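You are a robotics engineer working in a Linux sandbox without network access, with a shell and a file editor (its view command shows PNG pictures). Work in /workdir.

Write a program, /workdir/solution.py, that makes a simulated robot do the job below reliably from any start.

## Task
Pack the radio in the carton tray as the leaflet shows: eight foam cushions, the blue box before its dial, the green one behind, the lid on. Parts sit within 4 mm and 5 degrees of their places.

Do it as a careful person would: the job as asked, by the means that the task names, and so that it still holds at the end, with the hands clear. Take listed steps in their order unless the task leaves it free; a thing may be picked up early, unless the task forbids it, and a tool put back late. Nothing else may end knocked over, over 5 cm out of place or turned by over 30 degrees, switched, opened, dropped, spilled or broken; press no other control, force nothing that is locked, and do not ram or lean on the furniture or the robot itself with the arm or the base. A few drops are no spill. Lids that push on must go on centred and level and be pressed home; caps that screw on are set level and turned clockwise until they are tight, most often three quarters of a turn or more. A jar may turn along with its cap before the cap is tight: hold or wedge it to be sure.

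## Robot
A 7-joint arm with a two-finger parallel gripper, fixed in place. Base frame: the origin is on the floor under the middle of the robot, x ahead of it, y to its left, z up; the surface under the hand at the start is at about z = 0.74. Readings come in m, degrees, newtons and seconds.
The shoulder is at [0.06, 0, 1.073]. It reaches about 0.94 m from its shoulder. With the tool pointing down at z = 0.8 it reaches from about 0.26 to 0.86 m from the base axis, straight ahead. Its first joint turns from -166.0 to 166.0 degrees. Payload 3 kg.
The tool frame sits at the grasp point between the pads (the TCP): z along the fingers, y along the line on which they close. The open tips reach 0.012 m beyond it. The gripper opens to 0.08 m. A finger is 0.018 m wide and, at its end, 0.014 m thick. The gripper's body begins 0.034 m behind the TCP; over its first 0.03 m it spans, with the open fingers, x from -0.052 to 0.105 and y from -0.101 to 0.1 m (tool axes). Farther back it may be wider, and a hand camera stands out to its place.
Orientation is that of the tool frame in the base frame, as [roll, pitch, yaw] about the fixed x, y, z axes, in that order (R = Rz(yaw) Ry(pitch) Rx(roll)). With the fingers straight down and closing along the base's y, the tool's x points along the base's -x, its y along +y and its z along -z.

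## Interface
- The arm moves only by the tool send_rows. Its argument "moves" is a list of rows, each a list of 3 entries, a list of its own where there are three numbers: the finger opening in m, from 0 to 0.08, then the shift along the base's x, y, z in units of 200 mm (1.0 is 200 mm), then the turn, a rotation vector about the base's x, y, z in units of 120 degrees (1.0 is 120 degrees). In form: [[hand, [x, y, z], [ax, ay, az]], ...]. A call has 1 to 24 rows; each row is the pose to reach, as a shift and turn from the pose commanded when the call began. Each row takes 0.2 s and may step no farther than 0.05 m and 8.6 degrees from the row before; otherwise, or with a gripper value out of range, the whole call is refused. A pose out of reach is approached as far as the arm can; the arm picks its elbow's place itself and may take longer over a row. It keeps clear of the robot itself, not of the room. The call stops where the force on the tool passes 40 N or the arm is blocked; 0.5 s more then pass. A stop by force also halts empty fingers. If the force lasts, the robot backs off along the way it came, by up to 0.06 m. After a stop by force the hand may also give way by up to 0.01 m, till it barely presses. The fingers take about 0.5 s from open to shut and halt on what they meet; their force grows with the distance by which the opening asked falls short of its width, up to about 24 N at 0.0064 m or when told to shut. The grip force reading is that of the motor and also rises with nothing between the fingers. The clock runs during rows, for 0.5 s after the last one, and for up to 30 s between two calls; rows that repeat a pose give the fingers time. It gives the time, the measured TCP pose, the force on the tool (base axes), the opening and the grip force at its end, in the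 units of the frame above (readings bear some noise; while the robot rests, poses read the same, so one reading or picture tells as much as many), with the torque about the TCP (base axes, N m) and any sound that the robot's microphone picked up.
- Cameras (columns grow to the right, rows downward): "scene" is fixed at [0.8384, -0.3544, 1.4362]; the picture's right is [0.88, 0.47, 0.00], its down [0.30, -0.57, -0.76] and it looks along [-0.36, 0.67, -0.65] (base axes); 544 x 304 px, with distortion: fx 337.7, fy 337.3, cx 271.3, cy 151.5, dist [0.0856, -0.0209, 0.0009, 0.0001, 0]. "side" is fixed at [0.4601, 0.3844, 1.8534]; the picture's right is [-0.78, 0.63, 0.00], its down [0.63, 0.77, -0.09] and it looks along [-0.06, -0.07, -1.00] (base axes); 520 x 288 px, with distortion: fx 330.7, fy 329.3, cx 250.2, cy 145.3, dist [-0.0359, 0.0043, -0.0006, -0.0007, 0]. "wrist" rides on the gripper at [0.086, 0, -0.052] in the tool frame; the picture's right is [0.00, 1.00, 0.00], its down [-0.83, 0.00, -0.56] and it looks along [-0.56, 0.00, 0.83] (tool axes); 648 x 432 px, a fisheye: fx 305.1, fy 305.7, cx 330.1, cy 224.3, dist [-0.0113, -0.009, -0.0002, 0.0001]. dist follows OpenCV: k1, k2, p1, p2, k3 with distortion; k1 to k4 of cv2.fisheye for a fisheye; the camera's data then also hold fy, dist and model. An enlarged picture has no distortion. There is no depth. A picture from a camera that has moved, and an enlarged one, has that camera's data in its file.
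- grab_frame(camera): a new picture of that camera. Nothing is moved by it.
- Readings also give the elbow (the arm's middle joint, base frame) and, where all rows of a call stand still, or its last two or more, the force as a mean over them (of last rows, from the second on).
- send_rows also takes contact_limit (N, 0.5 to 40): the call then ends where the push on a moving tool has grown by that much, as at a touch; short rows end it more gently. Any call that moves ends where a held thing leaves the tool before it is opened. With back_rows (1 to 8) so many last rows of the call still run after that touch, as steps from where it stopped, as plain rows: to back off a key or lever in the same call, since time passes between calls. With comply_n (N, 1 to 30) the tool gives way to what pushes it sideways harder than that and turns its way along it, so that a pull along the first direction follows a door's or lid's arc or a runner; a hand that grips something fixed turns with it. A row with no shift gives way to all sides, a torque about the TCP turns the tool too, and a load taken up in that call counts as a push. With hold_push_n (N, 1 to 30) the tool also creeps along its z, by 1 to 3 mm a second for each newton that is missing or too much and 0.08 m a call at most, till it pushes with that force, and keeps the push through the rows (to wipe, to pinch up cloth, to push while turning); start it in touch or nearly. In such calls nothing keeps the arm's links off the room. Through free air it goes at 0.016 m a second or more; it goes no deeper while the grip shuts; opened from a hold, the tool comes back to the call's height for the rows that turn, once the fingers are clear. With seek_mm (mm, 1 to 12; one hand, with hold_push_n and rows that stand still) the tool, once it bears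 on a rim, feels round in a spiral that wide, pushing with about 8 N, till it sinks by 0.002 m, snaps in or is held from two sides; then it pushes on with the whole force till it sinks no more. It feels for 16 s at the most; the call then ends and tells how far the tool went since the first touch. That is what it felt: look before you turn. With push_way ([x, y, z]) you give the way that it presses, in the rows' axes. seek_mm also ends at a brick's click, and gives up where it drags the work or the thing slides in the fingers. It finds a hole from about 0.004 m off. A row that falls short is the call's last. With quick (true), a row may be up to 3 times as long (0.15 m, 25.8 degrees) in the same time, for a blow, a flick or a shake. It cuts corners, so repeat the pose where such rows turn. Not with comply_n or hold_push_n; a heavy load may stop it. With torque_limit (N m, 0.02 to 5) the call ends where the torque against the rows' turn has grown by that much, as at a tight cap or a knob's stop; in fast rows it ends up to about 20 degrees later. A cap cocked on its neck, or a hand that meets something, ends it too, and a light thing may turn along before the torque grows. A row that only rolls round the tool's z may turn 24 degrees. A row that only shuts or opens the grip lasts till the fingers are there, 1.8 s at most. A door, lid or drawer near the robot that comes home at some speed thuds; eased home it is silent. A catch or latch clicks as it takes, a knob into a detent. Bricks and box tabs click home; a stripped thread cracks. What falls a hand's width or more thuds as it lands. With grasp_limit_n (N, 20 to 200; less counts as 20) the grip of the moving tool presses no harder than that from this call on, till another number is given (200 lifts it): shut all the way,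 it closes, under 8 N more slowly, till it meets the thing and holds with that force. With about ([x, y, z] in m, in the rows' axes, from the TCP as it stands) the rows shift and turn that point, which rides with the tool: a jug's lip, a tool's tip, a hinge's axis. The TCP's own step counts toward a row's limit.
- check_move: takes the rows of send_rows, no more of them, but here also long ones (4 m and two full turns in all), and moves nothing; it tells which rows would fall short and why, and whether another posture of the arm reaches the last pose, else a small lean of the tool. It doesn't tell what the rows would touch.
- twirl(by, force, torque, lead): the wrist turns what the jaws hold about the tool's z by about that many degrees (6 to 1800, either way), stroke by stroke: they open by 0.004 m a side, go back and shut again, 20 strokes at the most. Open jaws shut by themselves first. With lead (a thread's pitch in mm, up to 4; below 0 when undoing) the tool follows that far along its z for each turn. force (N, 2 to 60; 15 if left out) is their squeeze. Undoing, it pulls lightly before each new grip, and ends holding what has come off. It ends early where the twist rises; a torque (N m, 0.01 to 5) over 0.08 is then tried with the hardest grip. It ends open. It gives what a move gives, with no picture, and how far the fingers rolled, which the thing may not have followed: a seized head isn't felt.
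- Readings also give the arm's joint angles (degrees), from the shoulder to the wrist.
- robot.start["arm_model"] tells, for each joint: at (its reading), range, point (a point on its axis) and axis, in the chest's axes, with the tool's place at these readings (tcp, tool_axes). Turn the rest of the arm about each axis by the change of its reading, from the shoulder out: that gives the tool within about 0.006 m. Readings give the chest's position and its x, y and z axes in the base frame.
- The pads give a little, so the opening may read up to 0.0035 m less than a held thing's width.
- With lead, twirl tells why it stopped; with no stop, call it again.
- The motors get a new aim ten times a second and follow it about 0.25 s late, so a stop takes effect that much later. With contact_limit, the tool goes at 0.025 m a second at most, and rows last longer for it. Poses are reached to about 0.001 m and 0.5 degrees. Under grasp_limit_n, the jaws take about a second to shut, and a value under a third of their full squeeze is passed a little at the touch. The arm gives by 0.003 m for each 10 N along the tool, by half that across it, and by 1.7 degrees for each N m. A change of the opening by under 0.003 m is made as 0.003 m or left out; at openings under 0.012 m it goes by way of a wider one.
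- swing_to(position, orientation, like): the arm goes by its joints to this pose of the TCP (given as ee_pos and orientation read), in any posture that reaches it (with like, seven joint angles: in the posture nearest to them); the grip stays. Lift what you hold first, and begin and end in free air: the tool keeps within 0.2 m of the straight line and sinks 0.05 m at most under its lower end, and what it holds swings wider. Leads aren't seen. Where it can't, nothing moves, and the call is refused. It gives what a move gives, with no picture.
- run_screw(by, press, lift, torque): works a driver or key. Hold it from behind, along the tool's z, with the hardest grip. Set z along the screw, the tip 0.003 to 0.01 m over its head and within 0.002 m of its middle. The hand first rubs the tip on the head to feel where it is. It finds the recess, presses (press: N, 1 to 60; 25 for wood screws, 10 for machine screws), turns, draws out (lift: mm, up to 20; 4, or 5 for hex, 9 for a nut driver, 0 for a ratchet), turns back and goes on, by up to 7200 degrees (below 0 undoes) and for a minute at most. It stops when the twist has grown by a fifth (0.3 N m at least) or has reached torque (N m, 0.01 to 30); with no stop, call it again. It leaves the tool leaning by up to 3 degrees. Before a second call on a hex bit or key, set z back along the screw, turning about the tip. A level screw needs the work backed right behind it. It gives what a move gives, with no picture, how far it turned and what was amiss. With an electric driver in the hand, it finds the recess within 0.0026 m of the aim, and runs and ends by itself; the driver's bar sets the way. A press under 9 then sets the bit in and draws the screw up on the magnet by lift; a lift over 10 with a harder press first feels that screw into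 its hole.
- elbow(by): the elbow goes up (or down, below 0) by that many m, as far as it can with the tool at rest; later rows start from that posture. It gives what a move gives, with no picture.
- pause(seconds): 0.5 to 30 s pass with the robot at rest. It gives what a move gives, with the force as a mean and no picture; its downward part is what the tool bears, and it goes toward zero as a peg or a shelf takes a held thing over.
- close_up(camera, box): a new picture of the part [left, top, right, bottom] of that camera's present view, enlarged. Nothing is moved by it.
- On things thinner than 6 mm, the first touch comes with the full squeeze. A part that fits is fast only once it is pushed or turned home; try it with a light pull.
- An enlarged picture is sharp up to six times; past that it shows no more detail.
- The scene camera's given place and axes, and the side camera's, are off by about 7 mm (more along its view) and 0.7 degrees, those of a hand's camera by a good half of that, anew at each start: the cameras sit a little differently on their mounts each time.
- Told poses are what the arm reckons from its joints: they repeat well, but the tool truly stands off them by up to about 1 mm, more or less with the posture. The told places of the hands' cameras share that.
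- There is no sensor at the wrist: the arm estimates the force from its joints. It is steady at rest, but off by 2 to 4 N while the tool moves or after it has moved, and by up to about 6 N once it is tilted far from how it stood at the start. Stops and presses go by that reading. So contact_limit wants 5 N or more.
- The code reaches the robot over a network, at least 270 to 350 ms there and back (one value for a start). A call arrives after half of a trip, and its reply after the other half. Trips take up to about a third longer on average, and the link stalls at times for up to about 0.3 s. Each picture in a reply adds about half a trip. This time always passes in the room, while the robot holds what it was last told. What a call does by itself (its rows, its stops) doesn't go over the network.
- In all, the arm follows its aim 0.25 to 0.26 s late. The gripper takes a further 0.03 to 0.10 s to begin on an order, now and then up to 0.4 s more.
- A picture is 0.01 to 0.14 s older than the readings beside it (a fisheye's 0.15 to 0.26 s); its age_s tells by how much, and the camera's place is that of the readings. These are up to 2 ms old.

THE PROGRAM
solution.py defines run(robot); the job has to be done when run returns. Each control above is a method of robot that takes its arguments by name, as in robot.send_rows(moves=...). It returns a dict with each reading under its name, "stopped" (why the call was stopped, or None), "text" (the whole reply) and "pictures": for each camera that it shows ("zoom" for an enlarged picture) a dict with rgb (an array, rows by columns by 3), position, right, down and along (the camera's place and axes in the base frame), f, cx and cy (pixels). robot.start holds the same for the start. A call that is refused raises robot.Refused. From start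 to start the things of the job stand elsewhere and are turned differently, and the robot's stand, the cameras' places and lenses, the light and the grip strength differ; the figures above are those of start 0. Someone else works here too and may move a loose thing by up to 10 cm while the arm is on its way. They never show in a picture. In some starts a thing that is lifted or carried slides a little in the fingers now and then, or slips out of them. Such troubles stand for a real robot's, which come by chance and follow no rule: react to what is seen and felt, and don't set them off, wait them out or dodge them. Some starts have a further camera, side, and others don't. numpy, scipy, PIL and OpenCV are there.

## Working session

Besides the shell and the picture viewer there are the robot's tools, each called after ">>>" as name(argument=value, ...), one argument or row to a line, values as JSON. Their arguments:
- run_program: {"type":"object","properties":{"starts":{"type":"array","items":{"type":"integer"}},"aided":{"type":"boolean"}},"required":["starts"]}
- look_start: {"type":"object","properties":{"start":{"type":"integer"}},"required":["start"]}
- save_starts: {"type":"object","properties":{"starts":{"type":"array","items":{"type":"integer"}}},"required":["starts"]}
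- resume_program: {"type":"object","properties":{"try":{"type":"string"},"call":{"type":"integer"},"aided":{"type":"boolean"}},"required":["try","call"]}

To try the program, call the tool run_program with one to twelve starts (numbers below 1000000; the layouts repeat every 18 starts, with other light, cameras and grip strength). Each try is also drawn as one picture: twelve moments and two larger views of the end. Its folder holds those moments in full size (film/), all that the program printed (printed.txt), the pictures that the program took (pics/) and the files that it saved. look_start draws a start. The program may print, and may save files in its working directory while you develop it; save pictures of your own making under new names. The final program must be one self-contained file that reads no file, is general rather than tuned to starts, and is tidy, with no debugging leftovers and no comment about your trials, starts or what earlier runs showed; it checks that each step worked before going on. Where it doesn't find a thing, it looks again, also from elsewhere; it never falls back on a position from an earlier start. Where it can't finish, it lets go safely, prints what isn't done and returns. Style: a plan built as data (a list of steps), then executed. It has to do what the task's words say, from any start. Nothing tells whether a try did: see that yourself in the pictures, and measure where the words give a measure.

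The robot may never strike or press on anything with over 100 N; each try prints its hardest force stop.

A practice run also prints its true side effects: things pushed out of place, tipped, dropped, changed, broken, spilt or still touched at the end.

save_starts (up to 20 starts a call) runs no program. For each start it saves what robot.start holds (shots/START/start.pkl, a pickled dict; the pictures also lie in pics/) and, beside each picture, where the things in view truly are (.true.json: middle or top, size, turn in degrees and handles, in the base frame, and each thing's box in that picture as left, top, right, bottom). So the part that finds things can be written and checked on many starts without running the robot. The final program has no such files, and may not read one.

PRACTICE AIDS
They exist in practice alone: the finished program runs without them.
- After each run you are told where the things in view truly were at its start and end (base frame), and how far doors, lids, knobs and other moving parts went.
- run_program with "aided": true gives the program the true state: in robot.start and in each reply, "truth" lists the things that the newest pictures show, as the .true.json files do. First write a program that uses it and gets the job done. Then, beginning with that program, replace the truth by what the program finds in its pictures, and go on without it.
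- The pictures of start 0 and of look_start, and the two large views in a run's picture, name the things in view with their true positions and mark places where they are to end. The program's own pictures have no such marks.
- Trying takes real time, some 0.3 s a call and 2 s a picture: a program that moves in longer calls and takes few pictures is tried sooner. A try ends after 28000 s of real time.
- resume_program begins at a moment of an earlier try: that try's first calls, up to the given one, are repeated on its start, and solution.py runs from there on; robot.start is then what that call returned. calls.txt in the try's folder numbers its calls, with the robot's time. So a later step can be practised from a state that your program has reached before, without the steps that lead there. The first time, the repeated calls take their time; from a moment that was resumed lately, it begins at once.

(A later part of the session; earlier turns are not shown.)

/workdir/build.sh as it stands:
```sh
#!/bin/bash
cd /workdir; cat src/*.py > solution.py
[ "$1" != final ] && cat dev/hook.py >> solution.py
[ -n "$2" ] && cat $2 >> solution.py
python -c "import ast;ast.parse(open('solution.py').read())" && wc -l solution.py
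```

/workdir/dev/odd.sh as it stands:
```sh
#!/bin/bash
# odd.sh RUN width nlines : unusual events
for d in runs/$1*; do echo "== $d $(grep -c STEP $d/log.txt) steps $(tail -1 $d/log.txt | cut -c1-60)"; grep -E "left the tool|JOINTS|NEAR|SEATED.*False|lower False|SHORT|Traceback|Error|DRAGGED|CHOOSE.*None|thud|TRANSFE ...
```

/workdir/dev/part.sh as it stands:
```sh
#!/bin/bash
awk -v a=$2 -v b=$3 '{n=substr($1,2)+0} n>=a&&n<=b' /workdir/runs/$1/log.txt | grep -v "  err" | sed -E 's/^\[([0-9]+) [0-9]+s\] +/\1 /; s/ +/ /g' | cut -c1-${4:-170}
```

```bash
cd /workdir; grep -H -E "see_held lid|pick lid" runs/02[2489]_*/log.txt runs/030*/log.txt | sed -E 's/runs\/(0[0-9]+)_start([0-9]+)\/log.txt:\[[0-9]+ [0-9]+s\] +/\1.\2 /; s/ +/ /g' | cut -c1-130 | grep -E "^0(24|28|29|30)"
```

```text
024.12 v96 pick lidx1 0.84/102 moved [0.3 0.4 1.6][-0.1 0. 0. ] vs [-0.6 0.2 0.5] yaw -0.7 tilt 0.2/0
024.12 v97 see_held lidx1 0.68/76 moved [-1.7 -0.6 0.1][-0.2 0.1 0.4] vs [-0.7 1.7 0.5] yaw -0.0 tilt 0.2/0
024.13 v152 pick lidx1 0.33/110 moved [-1.3 3.5 -1.7][ 0.1 -0.2 0.1] vs [38.3 36.4 -2.6] yaw 1.0 tilt 0.2/0
024.13 v160 pick lidx1 0.79/109 moved [-0.3 -0.1 1.2][-0. -0. -0.] vs [ 0.3 -0.1 0. ] yaw 0.5 tilt 0.2/0
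024.13 v161 see_held lidx1 0.73/81 moved [-0.4 -0. -0.4][0. 0. 0.2] vs [0.9 0.8 0.8] yaw 0.1 tilt 0.2/0
024.16 v110 pick lidx1 0.83/106 moved [ 1.2 -0.4 0.8][-0. 0.2 0. ] vs [-0.7 0.3 0.3] yaw -0.1 tilt 0.2/0
024.16 v111 see_held lidx1 0.75/80 moved [-0.5 0.7 -0.3][-0.2 -0. 0.5] vs [ 0.3 -0.6 0.1] yaw -0.1 tilt 0.1/0
024.7 v104 pick lidx1 0.82/105 moved [ 0.2 -0.1 1. ][ 0.1 0. -0.1] vs [-1.2 0.1 -0.1] yaw 0.3 tilt 0.0/0
024.7 v105 see_held lidx1 0.74/79 moved [-0.3 0.7 -0.2][ 0.2 0.1 -0. ] vs [-0.5 -0.1 0.7] yaw 0.7 tilt 0.3/0
024.9 v98 pick lidx1 0.82/119 moved [-0.6 0. 0. ][ 0.1 0.1 -0. ] vs [-1.8 0.7 -0.1] yaw 1.0 tilt 0.2/0
024.9 v99 see_held lidx1 0.75/95 moved [ 0.3 0.3 -0.3][-0.3 0.1 -0.5] vs [-0.9 -0.1 -0.2] yaw 0.4 tilt 0.3/0
028.10 v94 pick lidx1 0.84/104 moved [-0.5 -0.8 0.1][ 0. -0.1 -0. ] vs [ 0.4 -0.3 -0.3] yaw -0.5 tilt 0.1/0
028.10 v95 see_held lidx1 0.65/84 moved [-0.1 -0.3 -0.2][-0. -0. 0.2] vs [-0.5 0.3 -0.2] yaw -0.4 tilt 0.2/0
029.22 v87 pick lidx1 0.84/104 moved [-0.3 -0.8 0.3][-0. 0. -0.] vs [0.8 1.2 0.2] yaw -0.7 tilt 0.2/0
029.22 v88 see_held lidx1 0.69/86 moved [-0.5 0.1 -0.4][0.1 0. 0.2] vs [-0.5 -0.3 -0.3] yaw -0.3 tilt 0.2/0
029.25 v92 pick lidx1 0.85/117 moved [0. 0.1 0.6][-0.1 0. 0. ] vs [-0.6 -0.5 0.1] yaw 0.1 tilt 0.1/0
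029.25 v93 see_held lidx1 0.77/80 moved [ 0.2 -0.3 -0.4][-0. 0.1 0.4] vs [ 0.4 -0.3 0.4] yaw -0.1 tilt 0.1/0
029.27 v115 pick lidx1 0.81/102 moved [0.2 0.2 1.1][ 0. -0. 0.] vs [-0.5 -0.6 -0. ] yaw 0.3 tilt 0.2/0
029.27 v116 see_held lidx1 0.66/77 moved [-0.4 0.3 -0.4][ 0.1 0. -0.6] vs [ 0. -0.9 -0.3] yaw 0.3 tilt 0.3/0
029.29 v100 pick lidx1 0.85/113 moved [0.4 0.3 1.1][ 0.1 0.1 -0. ] vs [0.4 0.8 0.1] yaw 0.4 tilt 0.2/0
029.29 v101 see_held lidx1 0.76/85 moved [-0.5 -0.7 -0.2][ 0.1 -0. -0.1] vs [0.2 0.9 0.3] yaw 0.5 tilt 0.1/0
029.33 v108 pick lidx1 0.85/108 moved [-0.3 -0.3 1.2][ 0.1 0.2 -0. ] vs [0.5 1.7 0.3] yaw 0.2 tilt 0.2/0
029.33 v109 see_held lidx1 0.68/80 moved [-0.3 0.3 -0.5][-0.6 -0. -0.1] vs [0. 1.6 0.5] yaw 0.1 tilt 0.4/0
029.34 v104 pick lidx1 0.83/110 moved [-0.4 0.1 -0. ][-0. 0.1 0. ] vs [ 0.4 -0.9 -0.2] yaw -0.3 tilt 0.2/0
029.34 v105 see_held lidx1 0.75/80 moved [ 0.6 -0.7 -0.1][0. 0. 0.2] vs [-0. 0.7 -0.4] yaw -0.3 tilt 0.1/0
029.38 v96 pick lidx1 0.86/102 moved [-0.3 -0.4 0.4][ 0.2 -0.1 -0.1] vs [-1.2 -0.4 -0.4] yaw -0.6 tilt 0.1/0
029.38 v97 see_held lidx1 0.60/81 moved [-0. -1.1 -0.1][ 0. -0. -0.] vs [-0.2 -0.2 -0. ] yaw -0.2 tilt 0.3/0
030.34 v11 pick lidx1 0.83/110 moved [-0.1 0. 0.2][-0.1 0.1 0. ] vs [ 0.6 -1.1 -0. ] yaw 0.4 tilt 0.2/0
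030.34 v12 see_held lidx1 0.76/83 moved [ 1.3 -0.7 -0.4][0. 0.1 0.2] vs [ 1.2 -0.3 0.7] yaw -0.1 tilt 0.3/0
```

```bash
cd /workdir; ./build.sh dev
```

```text
1573 solution.py
```

>>> run_program(
  starts=[36,37,39,40,41,42,43,44,45,46,47,48],
  aided=true,
)

```text
start 36: the program ran to its end; ended at 912 s after 396 calls; force stops 0; side effects: none; picture: runs/031_start36/film.png
truly, at the start (base frame, m): shallow carton tray middle [0.51, 0.381, 0.757], turned 83.0 degrees; foam cushion cap middle [0.125, 0.545, 0.777], turned -43.0 degrees; foam cushion cap middle [0.192, 0.483, 0.777], turned 47.0 degrees; foam cushion cap middle [0.26, 0.421, 0.777], turned 137.0 degrees; foam cushion cap middle [0.328, 0.494, 0.777], turned -133.0 degrees; foam cushion cap middle [0.26, 0.556, 0.777], turned 179.0 degrees; foam cushion cap middle [0.193, 0.619, 0.777], turned -87.0 degrees; foam cushion cap middle [0.328, 0.63, 0.777], turned 5.0 degrees; foam cushion cap middle [0.396, 0.567, 0.777], turned 91.0 degrees; red table radio middle [0.565, 0.143, 0.802], turned 37.0 degrees; blue lead box middle [0.682, 0.042, 0.811], turned 44.0 degrees; green aerial box middle [0.712, 0.01, 0.811], turned 44.0 degrees; carton lid with a handle middle [0.757, 0.224, 0.773], turned -46.0 degrees; board for foam cushions middle [0.274, 0.571, 0.744], turned -43.0 degrees
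truly, at the end (base frame, m): shallow carton tray middle [0.51, 0.38, 0.757], turned 84.0 degrees; foam cushion cap middle [0.457, 0.315, 0.772], turned -6.0 degrees; foam cushion cap middle [0.472, 0.456, 0.772], turned -96.0 degrees; foam cushion cap middle [0.564, 0.445, 0.772], turned 174.0 degrees; foam cushion cap middle [0.548, 0.304, 0.772], turned 84.0 degrees; foam cushion cap middle [0.474, 0.454, 0.842], turned -57.0 degrees; foam cushion cap middle [0.459, 0.315, 0.842], turned 48.0 degrees; foam cushion cap middle [0.564, 0.445, 0.842], turned -149.0 degrees; foam cushion cap middle [0.548, 0.305, 0.842], turned 133.0 degrees; red table radio middle [0.511, 0.38, 0.815], turned 84.0 degrees; blue lead box middle [0.573, 0.373, 0.804], turned 84.0 degrees; green aerial box middle [0.446, 0.388, 0.804], turned 83.0 degrees; carton lid with a handle middle [0.511, 0.379, 0.872], turned 84.0 degrees; board for the radio middle [0.71, 0.165, 0.755], turned -46.0 degrees; leaflet for the packed radio middle [0.694, 0.586, 0.873], turned -46.0 degrees

start 37: the program ran to its end; ended at 764 s after 337 calls; force stops 0; side effects: none; picture: runs/031_start37/film.png
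truly, at the start (base frame, m): shallow carton tray middle [0.516, 0.423, 0.757], turned -25.0 degrees; foam cushion cap middle [0.172, 0.629, 0.777], turned -44.0 degrees; foam cushion cap middle [0.238, 0.565, 0.777], turned 46.0 degrees; foam cushion cap middle [0.305, 0.501, 0.777], turned 136.0 degrees; foam cushion cap middle [0.374, 0.573, 0.777], turned -134.0 degrees; foam cushion cap middle [0.308, 0.637, 0.777], turned 178.0 degrees; foam cushion cap middle [0.241, 0.701, 0.777], turned -88.0 degrees; foam cushion cap middle [0.377, 0.709, 0.777], turned 4.0 degrees; foam cushion cap middle [0.443, 0.645, 0.777], turned 90.0 degrees; red table radio middle [0.623, 0.172, 0.802], turned -7.0 degrees; blue lead box middle [0.715, 0.074, 0.811], turned 40.0 degrees; green aerial box middle [0.743, 0.041, 0.811], turned 40.0 degrees; carton lid with a handle middle [0.802, 0.251, 0.773], turned -50.0 degrees; board for the radio middle [0.751, 0.195, 0.755], turned -50.0 degrees
truly, at the end (base frame, m): shallow carton tray middle [0.515, 0.423, 0.757], turned -24.0 degrees; foam cushion cap middle [0.561, 0.352, 0.772], turned 66.0 degrees; foam cushion cap middle [0.432, 0.409, 0.772], turned -24.0 degrees; foam cushion cap middle [0.469, 0.493, 0.772], turned -114.0 degrees; foam cushion cap middle [0.599, 0.436, 0.772], turned 156.0 degrees; foam cushion cap middle [0.56, 0.353, 0.842], turned 107.0 degrees; foam cushion cap middle [0.468, 0.492, 0.842], turned -61.0 degrees; foam cushion cap middle [0.598, 0.436, 0.842], turned -163.0 degrees; foam cushion cap middle [0.431, 0.408, 0.842], turned 25.0 degrees; red table radio middle [0.514, 0.422, 0.815], turned -24.0 degrees; blue lead box middle [0.489, 0.364, 0.804], turned -24.0 degrees; green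 aerial box middle [0.54, 0.481, 0.804], turned -24.0 degrees; carton lid with a handle middle [0.515, 0.422, 0.872], turned -24.0 degrees; board for the radio middle [0.751, 0.195, 0.755], turned -50.0 degrees; leaflet for the packed radio middle [0.739, 0.64, 0.873], turned -45.0 degrees

start 39: the program ran to its end; ended at 784 s after 346 calls; force stops 0; side effects: none; picture: runs/031_start39/film.png
truly, at the start (base frame, m): shallow carton tray middle [0.475, 0.514, 0.757], turned -111.0 degrees; foam cushion cap middle [0.078, 0.685, 0.777], turned -50.0 degrees; foam cushion cap middle [0.138, 0.615, 0.777], turned 40.0 degrees; foam cushion cap middle [0.198, 0.545, 0.777], turned 130.0 degrees; foam cushion cap middle [0.274, 0.61, 0.777], turned -140.0 degrees; foam cushion cap middle [0.214, 0.68, 0.777], turned 172.0 degrees; foam cushion cap middle [0.154, 0.75, 0.777], turned -94.0 degrees; foam cushion cap middle [0.29, 0.745, 0.777], turned -2.0 degrees; foam cushion cap middle [0.35, 0.675, 0.777], turned 85.0 degrees; red table radio middle [0.582, 0.209, 0.802], turned 106.0 degrees; blue lead box middle [0.686, 0.113, 0.811], turned 45.0 degrees; green aerial box middle [0.717, 0.082, 0.811], turned 45.0 degrees; carton lid with a handle middle [0.757, 0.297, 0.773], turned -45.0 degrees; board for foam cushions middle [0.229, 0.693, 0.744], turned -50.0 degrees
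truly, at the end (base frame, m): shallow carton tray middle [0.475, 0.515, 0.757], turned -110.0 degrees; foam cushion cap middle [0.407, 0.464, 0.772], turned -20.0 degrees; foam cushion cap middle [0.457, 0.597, 0.772], turned -110.0 degrees; foam cushion cap middle [0.543, 0.565, 0.772], turned 160.0 degrees; foam cushion cap middle [0.493, 0.432, 0.772], turned 70.0 degrees; foam cushion cap middle [0.456, 0.596, 0.842], turned -66.0 degrees; foam cushion cap middle [0.409, 0.464, 0.842], turned 31.0 degrees; foam cushion cap middle [0.542, 0.564, 0.842], turned -161.0 degrees; foam cushion cap middle [0.493, 0.432, 0.842], turned 124.0 degrees; red table radio middle [0.475, 0.514, 0.815], turned 70.0 degrees; blue lead box middle [0.535, 0.493, 0.804], turned 69.0 degrees; green aerial box middle [0.415, 0.538, 0.804], turned 69.0 degrees; carton lid with a handle middle [0.475, 0.513, 0.872], turned 70.0 degrees; board for the radio middle [0.711, 0.237, 0.755], turned -45.0 degrees; leaflet for the packed radio middle [0.671, 0.692, 0.873], turned -46.0 degrees

start 40: the program ran to its end; ended at 872 s after 365 calls; force stops 0; side effects: none; picture: runs/031_start40/film.png
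truly, at the start (base frame, m): shallow carton tray middle [0.579, 0.498, 0.757], turned -44.0 degrees; foam cushion cap middle [0.188, 0.628, 0.777], turned -41.0 degrees; foam cushion cap middle [0.257, 0.568, 0.777], turned 49.0 degrees; foam cushion cap middle [0.326, 0.507, 0.777], turned 139.0 degrees; foam cushion cap middle [0.392, 0.582, 0.777], turned -131.0 degrees; foam cushion cap middle [0.323, 0.643, 0.777], turned -179.0 degrees; foam cushion cap middle [0.254, 0.703, 0.777], turned -85.0 degrees; foam cushion cap middle [0.389, 0.718, 0.777], turned 7.0 degrees; foam cushion cap middle [0.458, 0.657, 0.777], turned 93.0 degrees; red table radio middle [0.681, 0.18, 0.802], turned 132.0 degrees; blue lead box middle [0.76, 0.109, 0.811], turned 47.0 degrees; green aerial box middle [0.792, 0.079, 0.811], turned 47.0 degrees; carton lid with a handle middle [0.859, 0.262, 0.773], turned -26.0 degrees; board for foam cushions middle [0.336, 0.658, 0.744], turned -41.0 degrees
truly, at the end (base frame, m): shallow carton tray middle [0.581, 0.5, 0.757], turned -44.0 degrees; foam cushion cap middle [0.6, 0.417, 0.772], turned 46.0 degrees; foam cushion cap middle [0.498, 0.516, 0.772], turned -44.0 degrees; foam cushion cap middle [0.561, 0.582, 0.772], turned -134.0 degrees; foam cushion cap middle [0.664, 0.483, 0.772], turned 136.0 degrees; foam cushion cap middle [0.597, 0.417, 0.842], turned -52.0 degrees; foam cushion cap middle [0.56, 0.582, 0.842], turned -47.0 degrees; foam cushion cap middle [0.662, 0.483, 0.842], turned 170.0 degrees; foam cushion cap middle [0.496, 0.516, 0.842], turned 29.0 degrees; red table radio middle [0.58, 0.5, 0.815], turned -44.0 degrees; blue lead box middle [0.536, 0.453, 0.804], turned 136.0 degrees; green aerial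 box middle [0.625, 0.545, 0.804], turned 136.0 degrees; carton lid with a handle middle [0.577, 0.5, 0.872], turned 136.0 degrees; board for foam cushions middle [0.336, 0.658, 0.744], turned -41.0 degrees; leaflet for the packed radio middle [0.741, 0.691, 0.873], turned -45.0 degrees

start 41: the program ran to its end; ended at 859 s after 377 calls; force stops 0; side effects: none; picture: runs/031_start41/film.png
truly, at the start (base frame, m): shallow carton tray middle [0.569, 0.313, 0.757], turned -24.0 degrees; foam cushion cap middle [0.176, 0.44, 0.777], turned -35.0 degrees; foam cushion cap middle [0.251, 0.387, 0.777], turned 55.0 degrees; foam cushion cap middle [0.326, 0.334, 0.777], turned 145.0 degrees; foam cushion cap middle [0.384, 0.416, 0.777], turned -125.0 degrees; foam cushion cap middle [0.308, 0.469, 0.777], turned -173.0 degrees; foam cushion cap middle [0.233, 0.522, 0.777], turned -79.0 degrees; foam cushion cap middle [0.366, 0.55, 0.777], turned 13.0 degrees; foam cushion cap middle [0.441, 0.498, 0.777], turned 99.0 degrees; red table radio middle [0.6, 0.021, 0.802], turned -45.0 degrees; blue lead box middle [0.684, -0.062, 0.811], turned 45.0 degrees; green aerial box middle [0.715, -0.093, 0.811], turned 45.0 degrees; carton lid with a handle middle [0.754, 0.122, 0.773], turned -45.0 degrees; board for the radio middle [0.708, 0.062, 0.755], turned -45.0 degrees
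truly, at the end (base frame, m): shallow carton tray middle [0.567, 0.312, 0.757], turned -23.0 degrees; foam cushion cap middle [0.614, 0.242, 0.772], turned 67.0 degrees; foam cushion cap middle [0.484, 0.297, 0.772], turned -23.0 degrees; foam cushion cap middle [0.52, 0.381, 0.772], turned -113.0 degrees; foam cushion cap middle [0.65, 0.326, 0.772], turned 157.0 degrees; foam cushion cap middle [0.615, 0.242, 0.842], turned 106.0 degrees; foam cushion cap middle [0.52, 0.38, 0.842], turned -57.0 degrees; foam cushion cap middle [0.649, 0.326, 0.842], turned -172.0 degrees; foam cushion cap middle [0.485, 0.296, 0.842], turned 33.0 degrees; red table radio middle [0.567, 0.311, 0.815], turned -23.0 degrees; blue lead box middle [0.543, 0.252, 0.804], turned -23.0 degrees; green aerial box middle [0.593, 0.371, 0.804], turned -23.0 degrees; carton lid with a handle middle [0.567, 0.31, 0.872], turned -23.0 degrees; board for the radio middle [0.708, 0.062, 0.755], turned -45.0 degrees; leaflet for the packed radio middle [0.74, 0.5, 0.873], turned -44.0 degrees

start 42: the program ran to its end; ended at 786 s after 341 calls; force stops 0; side effects: none; picture: runs/031_start42/film.png
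truly, at the start (base frame, m): shallow carton tray middle [0.46, 0.366, 0.757], turned -88.0 degrees; foam cushion cap middle [0.093, 0.628, 0.777], turned -49.0 degrees; foam cushion cap middle [0.153, 0.559, 0.777], turned 41.0 degrees; foam cushion cap middle [0.213, 0.49, 0.777], turned 131.0 degrees; foam cushion cap middle [0.289, 0.555, 0.777], turned -139.0 degrees; foam cushion cap middle [0.228, 0.625, 0.777], turned 173.0 degrees; foam cushion cap middle [0.168, 0.694, 0.777], turned -93.0 degrees; foam cushion cap middle [0.304, 0.69, 0.777], turned -1.0 degrees; foam cushion cap middle [0.364, 0.621, 0.777], turned 85.0 degrees; red table radio middle [0.59, 0.133, 0.802], turned -61.0 degrees; blue lead box middle [0.677, 0.034, 0.811], turned 39.0 degrees; green aerial box middle [0.704, 0.0, 0.811], turned 39.0 degrees; carton lid with a handle middle [0.766, 0.21, 0.773], turned -51.0 degrees; board for the radio middle [0.714, 0.155, 0.755], turned -51.0 degrees
truly, at the end (base frame, m): shallow carton tray middle [0.459, 0.363, 0.757], turned -87.0 degrees; foam cushion cap middle [0.416, 0.29, 0.772], turned 3.0 degrees; foam cushion cap middle [0.41, 0.432, 0.772], turned -87.0 degrees; foam cushion cap middle [0.501, 0.436, 0.772], turned -177.0 degrees; foam cushion cap middle [0.508, 0.295, 0.772], turned 93.0 degrees; foam cushion cap middle [0.416, 0.29, 0.842], turned 43.0 degrees; foam cushion cap middle [0.501, 0.435, 0.842], turned -127.0 degrees; foam cushion cap middle [0.507, 0.294, 0.842], turned 126.0 degrees; foam cushion cap middle [0.41, 0.431, 0.842], turned -32.0 degrees; red table radio middle [0.458, 0.362, 0.815], turned -87.0 degrees; blue lead box middle [0.395, 0.361, 0.804], turned 93.0 degrees; green aerial box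 middle [0.523, 0.366, 0.804], turned 92.0 degrees; carton lid with a handle middle [0.458, 0.362, 0.872], turned 93.0 degrees; board for the radio middle [0.714, 0.155, 0.755], turned -51.0 degrees; leaflet for the packed radio middle [0.679, 0.624, 0.873], turned -45.0 degrees

start 43: the program ran to its end; ended at 880 s after 378 calls; force stops 0; side effects: none; picture: runs/031_start43/film.png
truly, at the start (base frame, m): shallow carton tray middle [0.612, 0.395, 0.757], turned 29.0 degrees; foam cushion cap middle [0.258, 0.552, 0.777], turned -37.0 degrees; foam cushion cap middle [0.332, 0.496, 0.777], turned 53.0 degrees; foam cushion cap middle [0.405, 0.441, 0.777], turned 143.0 degrees; foam cushion cap middle [0.465, 0.52, 0.777], turned -127.0 degrees; foam cushion cap middle [0.392, 0.576, 0.777], turned -175.0 degrees; foam cushion cap middle [0.319, 0.631, 0.777], turned -81.0 degrees; foam cushion cap middle [0.452, 0.655, 0.777], turned 11.0 degrees; foam cushion cap middle [0.526, 0.6, 0.777], turned 97.0 degrees; red table radio middle [0.766, 0.1, 0.802], turned -50.0 degrees; blue lead box middle [0.842, 0.01, 0.811], turned 40.0 degrees; green aerial box middle [0.87, -0.024, 0.811], turned 40.0 degrees; carton lid with a handle middle [0.927, 0.187, 0.773], turned -50.0 degrees; board for foam cushions middle [0.404, 0.592, 0.744], turned -37.0 degrees
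truly, at the end (base frame, m): shallow carton tray middle [0.612, 0.398, 0.757], turned 28.0 degrees; foam cushion cap middle [0.528, 0.405, 0.772], turned -62.0 degrees; foam cushion cap middle [0.653, 0.472, 0.772], turned -152.0 degrees; foam cushion cap middle [0.571, 0.324, 0.772], turned 28.0 degrees; foam cushion cap middle [0.696, 0.391, 0.772], turned 118.0 degrees; foam cushion cap middle [0.695, 0.392, 0.842], turned 159.0 degrees; foam cushion cap middle [0.528, 0.404, 0.842], turned -12.0 degrees; foam cushion cap middle [0.651, 0.472, 0.842], turned -103.0 degrees; foam cushion cap middle [0.572, 0.324, 0.842], turned 72.0 degrees; red table radio middle [0.612, 0.398, 0.815], turned 29.0 degrees; blue lead box middle [0.643, 0.341, 0.804], turned 28.0 degrees; green aerial box middle [0.582, 0.456, 0.804], turned 29.0 degrees; carton lid with a handle middle [0.61, 0.397, 0.872], turned 29.0 degrees; board for foam cushions middle [0.404, 0.592, 0.744], turned -37.0 degrees; leaflet for the packed radio middle [0.858, 0.57, 0.873], turned -45.0 degrees

start 44: the program ran to its end; ended at 870 s after 381 calls; force stops 0; side effects: none; picture: runs/031_start44/film.png
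truly, at the start (base frame, m): shallow carton tray middle [0.523, 0.368, 0.757], turned 124.0 degrees; foam cushion cap middle [0.054, 0.572, 0.777], turned -41.0 degrees; foam cushion cap middle [0.123, 0.511, 0.777], turned 49.0 degrees; foam cushion cap middle [0.192, 0.451, 0.777], turned 139.0 degrees; foam cushion cap middle [0.258, 0.526, 0.777], turned -131.0 degrees; foam cushion cap middle [0.189, 0.587, 0.777], turned -179.0 degrees; foam cushion cap middle [0.119, 0.647, 0.777], turned -85.0 degrees; foam cushion cap middle [0.255, 0.662, 0.777], turned 7.0 degrees; foam cushion cap middle [0.324, 0.601, 0.777], turned 93.0 degrees; red table radio middle [0.566, 0.09, 0.802], turned -50.0 degrees; blue lead box middle [0.642, 0.0, 0.811], turned 40.0 degrees; green aerial box middle [0.671, -0.034, 0.811], turned 40.0 degrees; carton lid with a handle middle [0.729, 0.177, 0.773], turned -50.0 degrees; board for the radio middle [0.678, 0.121, 0.755], turned -50.0 degrees
truly, at the end (base frame, m): shallow carton tray middle [0.523, 0.367, 0.757], turned 125.0 degrees; foam cushion cap middle [0.527, 0.283, 0.772], turned 35.0 degrees; foam cushion cap middle [0.445, 0.398, 0.772], turned -55.0 degrees; foam cushion cap middle [0.52, 0.451, 0.772], turned -145.0 degrees; foam cushion cap middle [0.602, 0.336, 0.772], turned 125.0 degrees; foam cushion cap middle [0.446, 0.4, 0.842], turned -22.0 degrees; foam cushion cap middle [0.527, 0.285, 0.842], turned 83.0 degrees; foam cushion cap middle [0.519, 0.452, 0.842], turned -100.0 degrees; foam cushion cap middle [0.601, 0.337, 0.842], turned -179.0 degrees; red table radio middle [0.523, 0.368, 0.815], turned 125.0 degrees; blue lead box middle [0.576, 0.404, 0.804], turned 126.0 degrees; green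 aerial box middle [0.471, 0.329, 0.804], turned 125.0 degrees; carton lid with a handle middle [0.523, 0.369, 0.872], turned 125.0 degrees; leaflet for the packed radio middle [0.623, 0.6, 0.873], turned -46.0 degrees; board for foam cushions middle [0.202, 0.602, 0.744], turned -41.0 degrees; board for the radio middle [0.678, 0.121, 0.755], turned -50.0 degrees

start 45: the program ran to its end; ended at 1072 s after 442 calls; force stops 0; side effects: none; picture: runs/031_start45/film.png
truly, at the start (base frame, m): shallow carton tray middle [0.617, 0.341, 0.757], turned 50.0 degrees; foam cushion cap middle [0.291, 0.523, 0.777], turned -38.0 degrees; foam cushion cap middle [0.363, 0.466, 0.777], turned 52.0 degrees; foam cushion cap middle [0.436, 0.409, 0.777], turned 142.0 degrees; foam cushion cap middle [0.497, 0.488, 0.777], turned -128.0 degrees; foam cushion cap middle [0.425, 0.544, 0.777], turned -176.0 degrees; foam cushion cap middle [0.353, 0.601, 0.777], turned -82.0 degrees; foam cushion cap middle [0.487, 0.623, 0.777], turned 10.0 degrees; foam cushion cap middle [0.559, 0.566, 0.777], turned 96.0 degrees; red table radio middle [0.745, 0.13, 0.802], turned 107.0 degrees; blue lead box middle [0.832, 0.012, 0.811], turned 38.0 degrees; green aerial box middle [0.86, -0.022, 0.811], turned 38.0 degrees; carton lid with a handle middle [0.924, 0.187, 0.773], turned -52.0 degrees; board for foam cushions middle [0.437, 0.56, 0.744], turned -38.0 degrees
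truly, at the end (base frame, m): shallow carton tray middle [0.617, 0.342, 0.757], turned 52.0 degrees; foam cushion cap middle [0.537, 0.314, 0.772], turned -38.0 degrees; foam cushion cap middle [0.624, 0.426, 0.772], turned -128.0 degrees; foam cushion cap middle [0.609, 0.258, 0.772], turned 52.0 degrees; foam cushion cap middle [0.697, 0.37, 0.772], turned 142.0 degrees; foam cushion cap middle [0.695, 0.369, 0.842], turned -173.0 degrees; foam cushion cap middle [0.537, 0.314, 0.842], turned 5.0 degrees; foam cushion cap middle [0.624, 0.425, 0.842], turned -74.0 degrees; foam cushion cap middle [0.608, 0.258, 0.842], turned 86.0 degrees; red table radio middle [0.616, 0.342, 0.815], turned 52.0 degrees; blue lead box middle [0.668, 0.302, 0.804], turned 52.0 degrees; green aerial box middle [0.566, 0.382, 0.804], turned 52.0 degrees; carton lid with a handle middle [0.616, 0.341, 0.872], turned 52.0 degrees; board for the radio middle [0.871, 0.132, 0.755], turned -52.0 degrees

start 46: the program ran to its end; ended at 940 s after 388 calls; force stops 0; side effects: none; picture: runs/031_start46/film.png
truly, at the start (base frame, m): shallow carton tray middle [0.6, 0.341, 0.757], turned 85.0 degrees; foam cushion cap middle [0.239, 0.523, 0.777], turned -49.0 degrees; foam cushion cap middle [0.3, 0.454, 0.777], turned 41.0 degrees; foam cushion cap middle [0.36, 0.385, 0.777], turned 131.0 degrees; foam cushion cap middle [0.435, 0.45, 0.777], turned -139.0 degrees; foam cushion cap middle [0.375, 0.52, 0.777], turned 173.0 degrees; foam cushion cap middle [0.315, 0.589, 0.777], turned -93.0 degrees; foam cushion cap middle [0.45, 0.585, 0.777], turned -1.0 degrees; foam cushion cap middle [0.511, 0.516, 0.777], turned 85.0 degrees; red table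 radio middle [0.677, 0.095, 0.802], turned -124.0 degrees; blue lead box middle [0.792, 0.007, 0.811], turned 45.0 degrees; green aerial box middle [0.823, -0.024, 0.811], turned 45.0 degrees; carton lid with a handle middle [0.863, 0.191, 0.773], turned -45.0 degrees; board for foam cushions middle [0.39, 0.533, 0.744], turned -49.0 degrees
truly, at the end (base frame, m): shallow carton tray middle [0.598, 0.339, 0.757], turned 86.0 degrees; foam cushion cap middle [0.547, 0.272, 0.772], turned -4.0 degrees; foam cushion cap middle [0.557, 0.413, 0.772], turned -94.0 degrees; foam cushion cap middle [0.649, 0.406, 0.772], turned 176.0 degrees; foam cushion cap middle [0.638, 0.265, 0.772], turned 86.0 degrees; foam cushion cap middle [0.546, 0.271, 0.842], turned 40.0 degrees; foam cushion cap middle [0.648, 0.405, 0.842], turned -142.0 degrees; foam cushion cap middle [0.637, 0.265, 0.842], turned 122.0 degrees; foam cushion cap middle [0.557, 0.412, 0.842], turned -40.0 degrees; red table radio middle [0.597, 0.338, 0.815], turned -94.0 degrees; blue lead box middle [0.534, 0.343, 0.804], turned 86.0 degrees; green aerial box middle [0.662, 0.334, 0.804], turned 86.0 degrees; carton lid with a handle middle [0.598, 0.337, 0.872], turned 86.0 degrees; board for the radio middle [0.817, 0.131, 0.755], turned -45.0 degrees; leaflet for the packed radio middle [0.762, 0.593, 0.873], turned -46.0 degrees

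start 47: the program ran to its end; ended at 815 s after 366 calls; force stops 0; side effects: none; picture: runs/031_start47/film.png
truly, at the start (base frame, m): shallow carton tray middle [0.46, 0.465, 0.757], turned 106.0 degrees; foam cushion cap middle [0.087, 0.666, 0.777], turned -35.0 degrees; foam cushion cap middle [0.162, 0.613, 0.777], turned 55.0 degrees; foam cushion cap middle [0.237, 0.56, 0.777], turned 145.0 degrees; foam cushion cap middle [0.295, 0.642, 0.777], turned -125.0 degrees; foam cushion cap middle [0.22, 0.695, 0.777], turned -173.0 degrees; foam cushion cap middle [0.145, 0.747, 0.777], turned -79.0 degrees; foam cushion cap middle [0.277, 0.776, 0.777], turned 13.0 degrees; foam cushion cap middle [0.353, 0.723, 0.777], turned 99.0 degrees; red table radio middle [0.595, 0.21, 0.802], turned -54.0 degrees; blue lead box middle [0.665, 0.115, 0.811], turned 36.0 degrees; green aerial box middle [0.692, 0.079, 0.811], turned 36.0 degrees; carton lid with a handle middle [0.763, 0.286, 0.773], turned -54.0 degrees; board for the radio middle [0.708, 0.234, 0.755], turned -54.0 degrees
truly, at the end (base frame, m): shallow carton tray middle [0.46, 0.464, 0.757], turned 107.0 degrees; foam cushion cap middle [0.437, 0.382, 0.772], turned 17.0 degrees; foam cushion cap middle [0.395, 0.518, 0.772], turned -73.0 degrees; foam cushion cap middle [0.525, 0.409, 0.772], turned 107.0 degrees; foam cushion cap middle [0.483, 0.545, 0.772], turned -163.0 degrees; foam cushion cap middle [0.437, 0.383, 0.842], turned 53.0 degrees; foam cushion cap middle [0.482, 0.544, 0.842], turned -107.0 degrees; foam cushion cap middle [0.523, 0.41, 0.842], turned 140.0 degrees; foam cushion cap middle [0.394, 0.518, 0.842], turned -19.0 degrees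; red table radio middle [0.459, 0.464, 0.815], turned -73.0 degrees; blue lead box middle [0.398, 0.444, 0.804], turned 107.0 degrees; green aerial box middle [0.52, 0.482, 0.804], turned 107.0 degrees; carton lid with a handle middle [0.458, 0.463, 0.872], turned -72.0 degrees; board for foam cushions middle [0.231, 0.711, 0.744], turned -35.0 degrees; leaflet for the packed radio middle [0.724, 0.653, 0.873], turned -46.0 degrees

start 48: the program ran to its end; ended at 748 s after 336 calls; force stops 0; side effects: none; picture: runs/031_start48/film.png
truly, at the start (base frame, m): shallow carton tray middle [0.493, 0.34, 0.757], turned -48.0 degrees; foam cushion cap middle [0.128, 0.546, 0.777], turned -59.0 degrees; foam cushion cap middle [0.176, 0.468, 0.777], turned 31.0 degrees; foam cushion cap middle [0.224, 0.389, 0.777], turned 121.0 degrees; foam cushion cap middle [0.31, 0.441, 0.777], turned -149.0 degrees; foam cushion cap middle [0.262, 0.52, 0.777], turned 163.0 degrees; foam cushion cap middle [0.214, 0.598, 0.777], turned -103.0 degrees; foam cushion cap middle [0.347, 0.572, 0.777], turned -11.0 degrees; foam cushion cap middle [0.395, 0.493, 0.777], turned 76.0 degrees; red table radio middle [0.601, 0.068, 0.802], turned -55.0 degrees; blue lead box middle [0.668, -0.029, 0.811], turned 35.0 degrees; green aerial box middle [0.693, -0.066, 0.811], turned 35.0 degrees; carton lid with a handle middle [0.771, 0.139, 0.773], turned -55.0 degrees; board for foam cushions middle [0.279, 0.53, 0.744], turned -59.0 degrees
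truly, at the end (base frame, m): shallow carton tray middle [0.491, 0.34, 0.757], turned -47.0 degrees; foam cushion cap middle [0.507, 0.257, 0.772], turned 43.0 degrees; foam cushion cap middle [0.409, 0.36, 0.772], turned -47.0 degrees; foam cushion cap middle [0.476, 0.423, 0.772], turned -137.0 degrees; foam cushion cap middle [0.573, 0.319, 0.772], turned 133.0 degrees; foam cushion cap middle [0.411, 0.36, 0.842], turned -10.0 degrees; foam cushion cap middle [0.507, 0.258, 0.842], turned 104.0 degrees; foam cushion cap middle [0.477, 0.422, 0.842], turned -99.0 degrees; foam cushion cap middle [0.573, 0.32, 0.842], turned -177.0 degrees; red table radio middle [0.492, 0.34, 0.815], turned 133.0 degrees; blue lead box middle [0.539, 0.384, 0.804], turned 134.0 degrees; green aerial box middle [0.444, 0.297, 0.804], turned 133.0 degrees; carton lid with a handle middle [0.492, 0.34, 0.872], turned 133.0 degrees; board for foam cushions middle [0.279, 0.53, 0.744], turned -59.0 degrees; leaflet for the packed radio middle [0.703, 0.534, 0.873], turned -45.0 degrees
```

```bash
cd /workdir; sed -i 's/left the tool|JOINTS|/left the tool|/' dev/odd.sh; dev/odd.sh 031 150 12 | sed -E 's/^\[([0-9]+) [0-9]+s\] +/\1 /; s/ +/ /g' | grep -vE "DRAGGED to|CHOOSE lid"
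```

```text
== runs/031_start36 19 steps [394 911s] END real 918 cpu 89
365 NEAR [757. 224. 761.] [('carton', [709, 176, 773], 0)]
394 SCORE low 0.9/0,0.7/0,1.2/0,0.7/0 high 2.7,2.3,1.2,0.5 radio 1.0/0 blue 1.7/0 green 1.4/1 lid 1.4/0
== runs/031_start37 14 steps [335 763s] END real 822 cpu 74
219 STOP row 4: the held thing left the tool [435.7 407.9 870.2] F [-2.1, 1.8, 0.6] w 0.0483
335 SCORE low 0.4/0,1.1/0,1.0/0,0.5/0 high 1.5,2.1,0.6,1.9 radio 1.4/0 blue 0.7/0 green 2.0/0 lid 1.0/0
== runs/031_start39 15 steps [344 783s] END real 845 cpu 76
344 SCORE low 0.6/0,1.1/0,1.1/0,1.1/0 high 1.5,1.5,2.0,1.1 radio 1.0/0 blue 1.1/1 green 1.4/1 lid 2.0/0
== runs/031_start40 19 steps [363 870s] END real 917 cpu 84
245 STOP row 5: the held thing left the tool [595. 421.2 869.2] F [0.7, 0.4, 0.1] w 0.0493
363 SCORE low 0.7/0,0.4/0,1.0/0,0.8/0 high 3.2,1.9,2.2,2.0 radio 1.0/0 blue 0.4/0 green 2.1/0 lid 4.0/0
== runs/031_start41 17 steps [375 858s] END real 857 cpu 83
55 NEAR [383. 415. 777.] [('foam c', [326, 334, 777], 0), ('foam c', [346, 406, 777], 0), ('foam c', [308, 469, 777], 90), ('foam c', [441, 498
375 SCORE low 0.5/0,0.6/0,1.2/0,0.7/0 high 0.6,2.1,1.5,1.9 radio 1.0/0 blue 1.4/0 green 1.1/0 lid 2.0/0
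== runs/031_start42 14 steps [339 785s] END real 823 cpu 74
339 SCORE low 0.9/0,0.9/0,0.5/0,0.9/0 high 0.8,1.3,1.7,0.8 radio 1.4/0 blue 1.7/0 green 1.0/1 lid 1.4/0
== runs/031_start43 17 steps [376 878s] END real 903 cpu 82
257 STOP row 2: the held thing left the tool [693.3 389.2 868.8] F [1.1, -2.1, 3.3] w 0.0482
318 SEATED False green (0, 64.5, -18, 180)
345 DRAGGED from lid [927.9 188.3 761.1] tilt 0
376 SCORE low 0.5/0,0.3/0,0.3/0,0.5/0 high 1.8,1.3,2.1,1.1 radio 0.0/1 blue 0.7/0 green 0.9/1 lid 2.2/1
== runs/031_start44 16 steps [379 869s] END real 886 cpu 79
203 SEATED False green (0, 64.5, -18, 180)
208 SEATED False green (0, 64.5, -18, 180)
340 STOP row 2: the held thing left the tool [531.4 284.6 870.5] F [0.4, -1.0, 1.3] w 0.0481
379 SCORE low 1.1/0,0.9/0,0.6/0,1.0/0 high 1.9,2.7,1.1,1.8 radio 1.0/0 blue 0.5/1 green 1.5/0 lid 2.0/0
== runs/031_start45 22 steps [440 1071s] END real 1050 cpu 100
223 NEAR [561. 565. 777.] [('foam c', [487, 623, 777], 90), ('foam c', [511, 529, 777], 90)]
336 SEATED False high (70.1, -45.1, 52, 90)
341 SEATED False high (70.1, -45.1, 52, 90)
397 DRAGGED from lid [924.4 185.9 760.4] tilt 0
440 SCORE low 0.5/0,0.6/0,0.7/0,0.5/0 high 2.1,0.4,1.4,1.6 radio 1.0/0 blue 0.4/0 green 0.4/0 lid 1.4/0
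== runs/031_start46 17 steps [386 939s] END real 946 cpu 100
189 STOP row 5: the held thing left the tool [817.7 7.9 974.8] F [-0.4, -0.1, -1.4] w 0.0
197 NEAR [818. 8. 926.] [('green ', [823, -25, 811], 0)]
328 NEAR [315. 589. 777.] [('foam c', [279, 528, 777], 90)]
386 SCORE low 0.7/0,0.3/0,0.7/0,1.0/0 high 1.2,1.8,1.9,1.0 radio 1.4/0 blue 1.0/0 green 1.0/0 lid 2.0/0
== runs/031_start47 16 steps [364 814s] END real 871 cpu 85
224 NEAR [352. 723. 777.] [('foam c', [277, 776, 777], 90), ('foam c', [298, 658, 777], 90)]
364 SCORE low 0.8/0,0.6/0,0.7/0,0.5/0 high 0.4,1.8,1.8,1.3 radio 1.0/0 blue 1.1/0 green 2.4/0 lid 2.2/1
== runs/031_start48 14 steps [334 747s] END real 813 cpu 73
334 SCORE low 1.3/0,0.6/0,0.5/0,0.5/0 high 2.1,1.8,1.5,0.6 radio 1.0/0 blue 0.6/1 green 1.5/0 lid 1.0/0
```

```bash
cd /workdir; grep -c "STEP.*tuck" runs/031*/log.txt | tr '\n' ' '; dev/part.sh 031_start40 228 365 150 | grep -vE "blue|green|inspect|fingers|CHOOSE|pick high" | awk '/is_seated high/{sub(/vs.*/,""); sub(/.*highx1/,""); sub(/moved /,""); printf "%s", $0; p=1; next} {if(p)print ""; p=0; print}' | cut -c1-230 | tail -52
```

```text
runs/031_start36/log.txt:3 runs/031_start37/log.txt:0 runs/031_start39/log.txt:1 runs/031_start40/log.txt:5 runs/031_start41/log.txt:1 runs/031_start42/log.txt:0 runs/031_start43/log.txt:2 runs/031_start44/log.txt:1 runs/031_start45/log.txt:4 runs/031_start46/log.txt:0 runs/031_start47/log.txt:0 runs/031_start48/log.txt:0 240 v71 see_held highx1 0.80/102 moved [ 1.6 -0.6 -0.2][-0.2 -0.5 0.1] 
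240 v71 see_group trayx9 0.78/311 moved [ 0. -0.4 0.4][ 0.1 -0.1 0.1] vs [0.6 0.3 0.2] yaw -0.1 tilt 0.1/0
242 lower True [ 0.3 0.2 -0.1][ 0.1 0.1 -0.2] [0.1 0.5 1.9]
245 STOP row 5: the held thing left the tool [595. 421.2 869.2] F [0.7, 0.4, 0.1] w 0.0493
251 v72+73 see_group trayx10 0.76/1423 moved [0.2 0.4 0.4][-0.1 -0.1 -0.5] vs [0.3 0.2 0.2] yaw -0.7 tilt 0.1/0
251 v72+73 see_group radiox3 0.77/697 moved [-0. 0. 0.7][ 0.4 -0. -0.3] vs [ 0.5 -1.5 0.6] yaw -1.2 tilt 0.4/0
 0.77/280 [-0.8 -0.1 0.4][0.1 0.1 0.9]  0.76/282 [-0.2 -0.7 0.2][-0. -0.1 0.7] 
251 STEP 12 high cushion 3
265 v77 see_held highx1 0.84/110 moved [ 0.8 -0. 0. ][-0. -0.6 0.4] 
265 v77 see_group trayx10 0.77/363 moved [0.3 0. 1. ][-0.1 0.1 0.4] vs [0.1 0.3 0.8] yaw -0.3 tilt 0.1/0
267 lower True [ 1.2 -0.4 -0.4][ 0.1 -0.2 -0.3] [ 0.5 0.3 -0.3]
278 v78+79 see_group trayx11 0.74/1535 moved [-0. 0.2 -0. ][-0.1 0. -0.3] vs [-0.1 0.1 -0.2] yaw -0.6 tilt 0.1/0
278 v78+79 see_group radiox4 0.76/857 moved [-0. -0.6 0.4][ 0.4 0.1 -0.4] vs [ 0.6 -0.8 0.3] yaw -1.5 tilt 0.4/0
 0.83/238 [-0.5 -0. 0.1][0.1 0.2 0.5]  0.77/272 [-0.7 -1. 0. ][-0.1 -0.1 0.4]  0.75/214 [ 0.1 -2. -0.1][-0.2 0. 0.4] 
278 STEP 13 high cushion 4
293 v83 see_held highx1 0.82/103 moved [ 1.3 0.3 -0.7][-0.1 -0.6 0.7] 
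293 v83 see_group trayx11 0.77/363 moved [-0.2 0.6 0.1][0.1 0.2 0.3] vs [-0.4 -0.5 -0.1] yaw -0.3 tilt 0.2/0
295 lower True [-0. -0.5 0.5][-0.1 -0.2 0.2] [-0.1 0.8 0.2]
307 v84+85 see_group trayx12 0.76/1675 moved [-0.6 -0. 0. ][-0.2 -0.1 0.5] vs [ 0. -0.7 -0.2] yaw 0.2 tilt 0.2/0
307 v84+85 see_group radiox5 0.76/1049 moved [ 0.2 -0.4 0.2][ 0.1 0. -0. ] vs [-0.4 -0.3 0.1] yaw -0.7 tilt 0.1/0
 0.78/271 [-0.1 -0.1 0.2][0.1 0.1 0.8]  0.77/273 [0. 0. 0.1][-0. -0.1 -0.5]  0.75/226 [-0.5 -0. -0. ][-0.2 0. -0.1]  0.77/211 [-0.2 -1.5 0.1][-0.1 0.2 0.8] 
307 STEP 14 tuck in the cushions
311 v86+87 see_group trayx12 0.77/1704 moved [ 0.3 -0.2 0.4][-0.1 -0.1 -0. ] vs [-0.1 -0.4 0.2] yaw 0.2 tilt 0.1/0
311 v86+87 see_group radiox5 0.76/1060 moved [ 0. -0.1 0.5][0.1 0.1 0. ] vs [-0.6 -0. 0.4] yaw -0.7 tilt 0.1/0
 0.78/280 [-0.1 -0. 0.7][0.1 0. 0.7]  0.77/283 [ 0. -0. 0.4][ 0. -0.1 0.1]  0.74/229 [-0. 0.1 0.2][-0.2 0. -0. ]  0.76/222 [0.1 0.2 0.6][-0. 0.1 0.1] 
311 STEP 15 tuck in the cushions
315 v88+89 see_group trayx12 0.77/1702 moved [-0.1 0. 0.2][-0.1 -0. 0. ] vs [-0. -0.5 0. ] yaw 0.2 tilt 0.1/0
315 v88+89 see_group radiox5 0.76/1065 moved [ 0. -0.1 0.3][0.1 0.1 0. ] vs [-0.5 -0.1 0.2] yaw -0.7 tilt 0.1/0
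 0.79/279 [0. 0. 0.5][0.1 0. 0.8]  0.77/283 [-0.1 -0.1 0.3][ 0. -0.1 0.1]  0.76/226 [-0.1 0.1 0.1][-0.2 0.1 0. ]  0.76/229 [0. 0. 0.4][-0. 0.1 0.1] 
315 STEP 16 tuck in the cushions
319 v90+91 see_group trayx12 0.77/1718 moved [ 0.2 -0. 0. ][-0.1 -0. -0. ] vs [-0.1 -0.3 -0.2] yaw 0.2 tilt 0.1/0
319 v90+91 see_group radiox5 0.77/1075 moved [-0. -0. 0.][0.1 0.1 0. ] vs [-0.7 0. -0.1] yaw -0.7 tilt 0.1/0
 0.78/271 [-0. -0. 0.2][0.1 0. 0.7]  0.77/273 [-0.1 -0. -0. ][-0. -0.1 -0.1]  0.75/226 [-0.1 0. -0.1][-0.2 0. -0. ]  0.76/196 [0.1 0. 0.1][-0.1 0.2 -0.2] 
319 STEP 17 tuck in the cushions
328 v92+93 see_group trayx12 0.77/1669 moved [-0.2 -0.2 0.3][-0.1 -0. -0.1] vs [ 0.1 -0.4 0.1] yaw 0.1 tilt 0.1/0
328 v92+93 see_group radiox5 0.77/1045 moved [-0.1 0. 0.3][0.1 0.1 0. ] vs [-0.5 0.1 0.2] yaw -0.7 tilt 0.1/0
 0.79/279 [0.1 0. 0.5][0.1 0. 0.7]  0.77/283 [-0. -0. 0.3][ 0. -0.1 0.1]  0.75/226 [-0.1 0.1 0.1][-0.2 0. -0. ]  0.75/224 [-0.3 -0.1 0.4][-0.1 0.1 0.6] 
328 STEP 18 lid
335 v96 pick lidx1 0.86/102 moved [ 0.4 -0.4 0.4][-0.2 0.1 0. ] vs [0.2 0.6 0. ] yaw -0.5 tilt 0.2/0
343 v97 see_held lidx1 0.59/79 moved [-0.3 -0.8 -0.5][-0.1 -0. 0.4] vs [-0.1 0.6 0.9] yaw 0.1 tilt 0.3/0
345 STOP row 3: touch [580. 497.4 892.2] F [0.7, 0.1, 0.1] w 0.016
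345 lower True [ 0.1 -0.1 4.1][-0.3 0. -0.2] [0.7 0.1 0.1]
352 v98+99 see_group trayx13 0.72/1268 moved [-0.1 -0.2 0.2][-0.1 -0.3 0. ] vs [ 0.2 -0.1 -0. ] yaw 0.1 tilt 0.3/0
352 v98+99 see_group radiox5 0.70/244 moved [-0.1 0.1 -0.2][0.1 0.2 0.1] vs [-0.3 0.3 -0.3] yaw -0.6 tilt 0.2/0
 0.76/88 [ 0. 0.1 -0.1][-0. 0. 0.6]  0.73/92 [-0.1 -0.1 -0.2][-0. -0. 0.2] 
352 v98+99 is_seated lidx1 0.70/432 moved [ 0.6 -0.3 0.3][ 0. 0.1 -0.2] vs [ 1. 0.4 -0.5] yaw 0.1 tilt 0.1/0
352 STEP 19 tuck in the cushions
362 v100+101 see_group trayx13 0.66/1264 moved [0.8 0.3 0.2][-0.1 0.2 -0.1] vs [-0.3 -0.2 0. ] yaw -0.0 tilt 0.3/0
362 v100+101 see_group radiox5 0.69/244 moved [-1.3 0.1 -1. ][0. 0.1 0.3] vs [-0.9 -0.5 -1.1] yaw -0.4 tilt 0.1/0
 0.74/89 [-0.5 -0.2 -0.2][-0. 0. 0.6]  0.77/86 [-0.6 -0.8 -0.2][-0. 0. -0.] 
362 v100+101 is_seated lidx1 0.70/432 moved [-3.7 0.3 0.3][0. 0.1 0.4] vs [ 0.8 0.5 -0.5] yaw -0.6 tilt 0.1/0
363 END real 917 cpu 84
```

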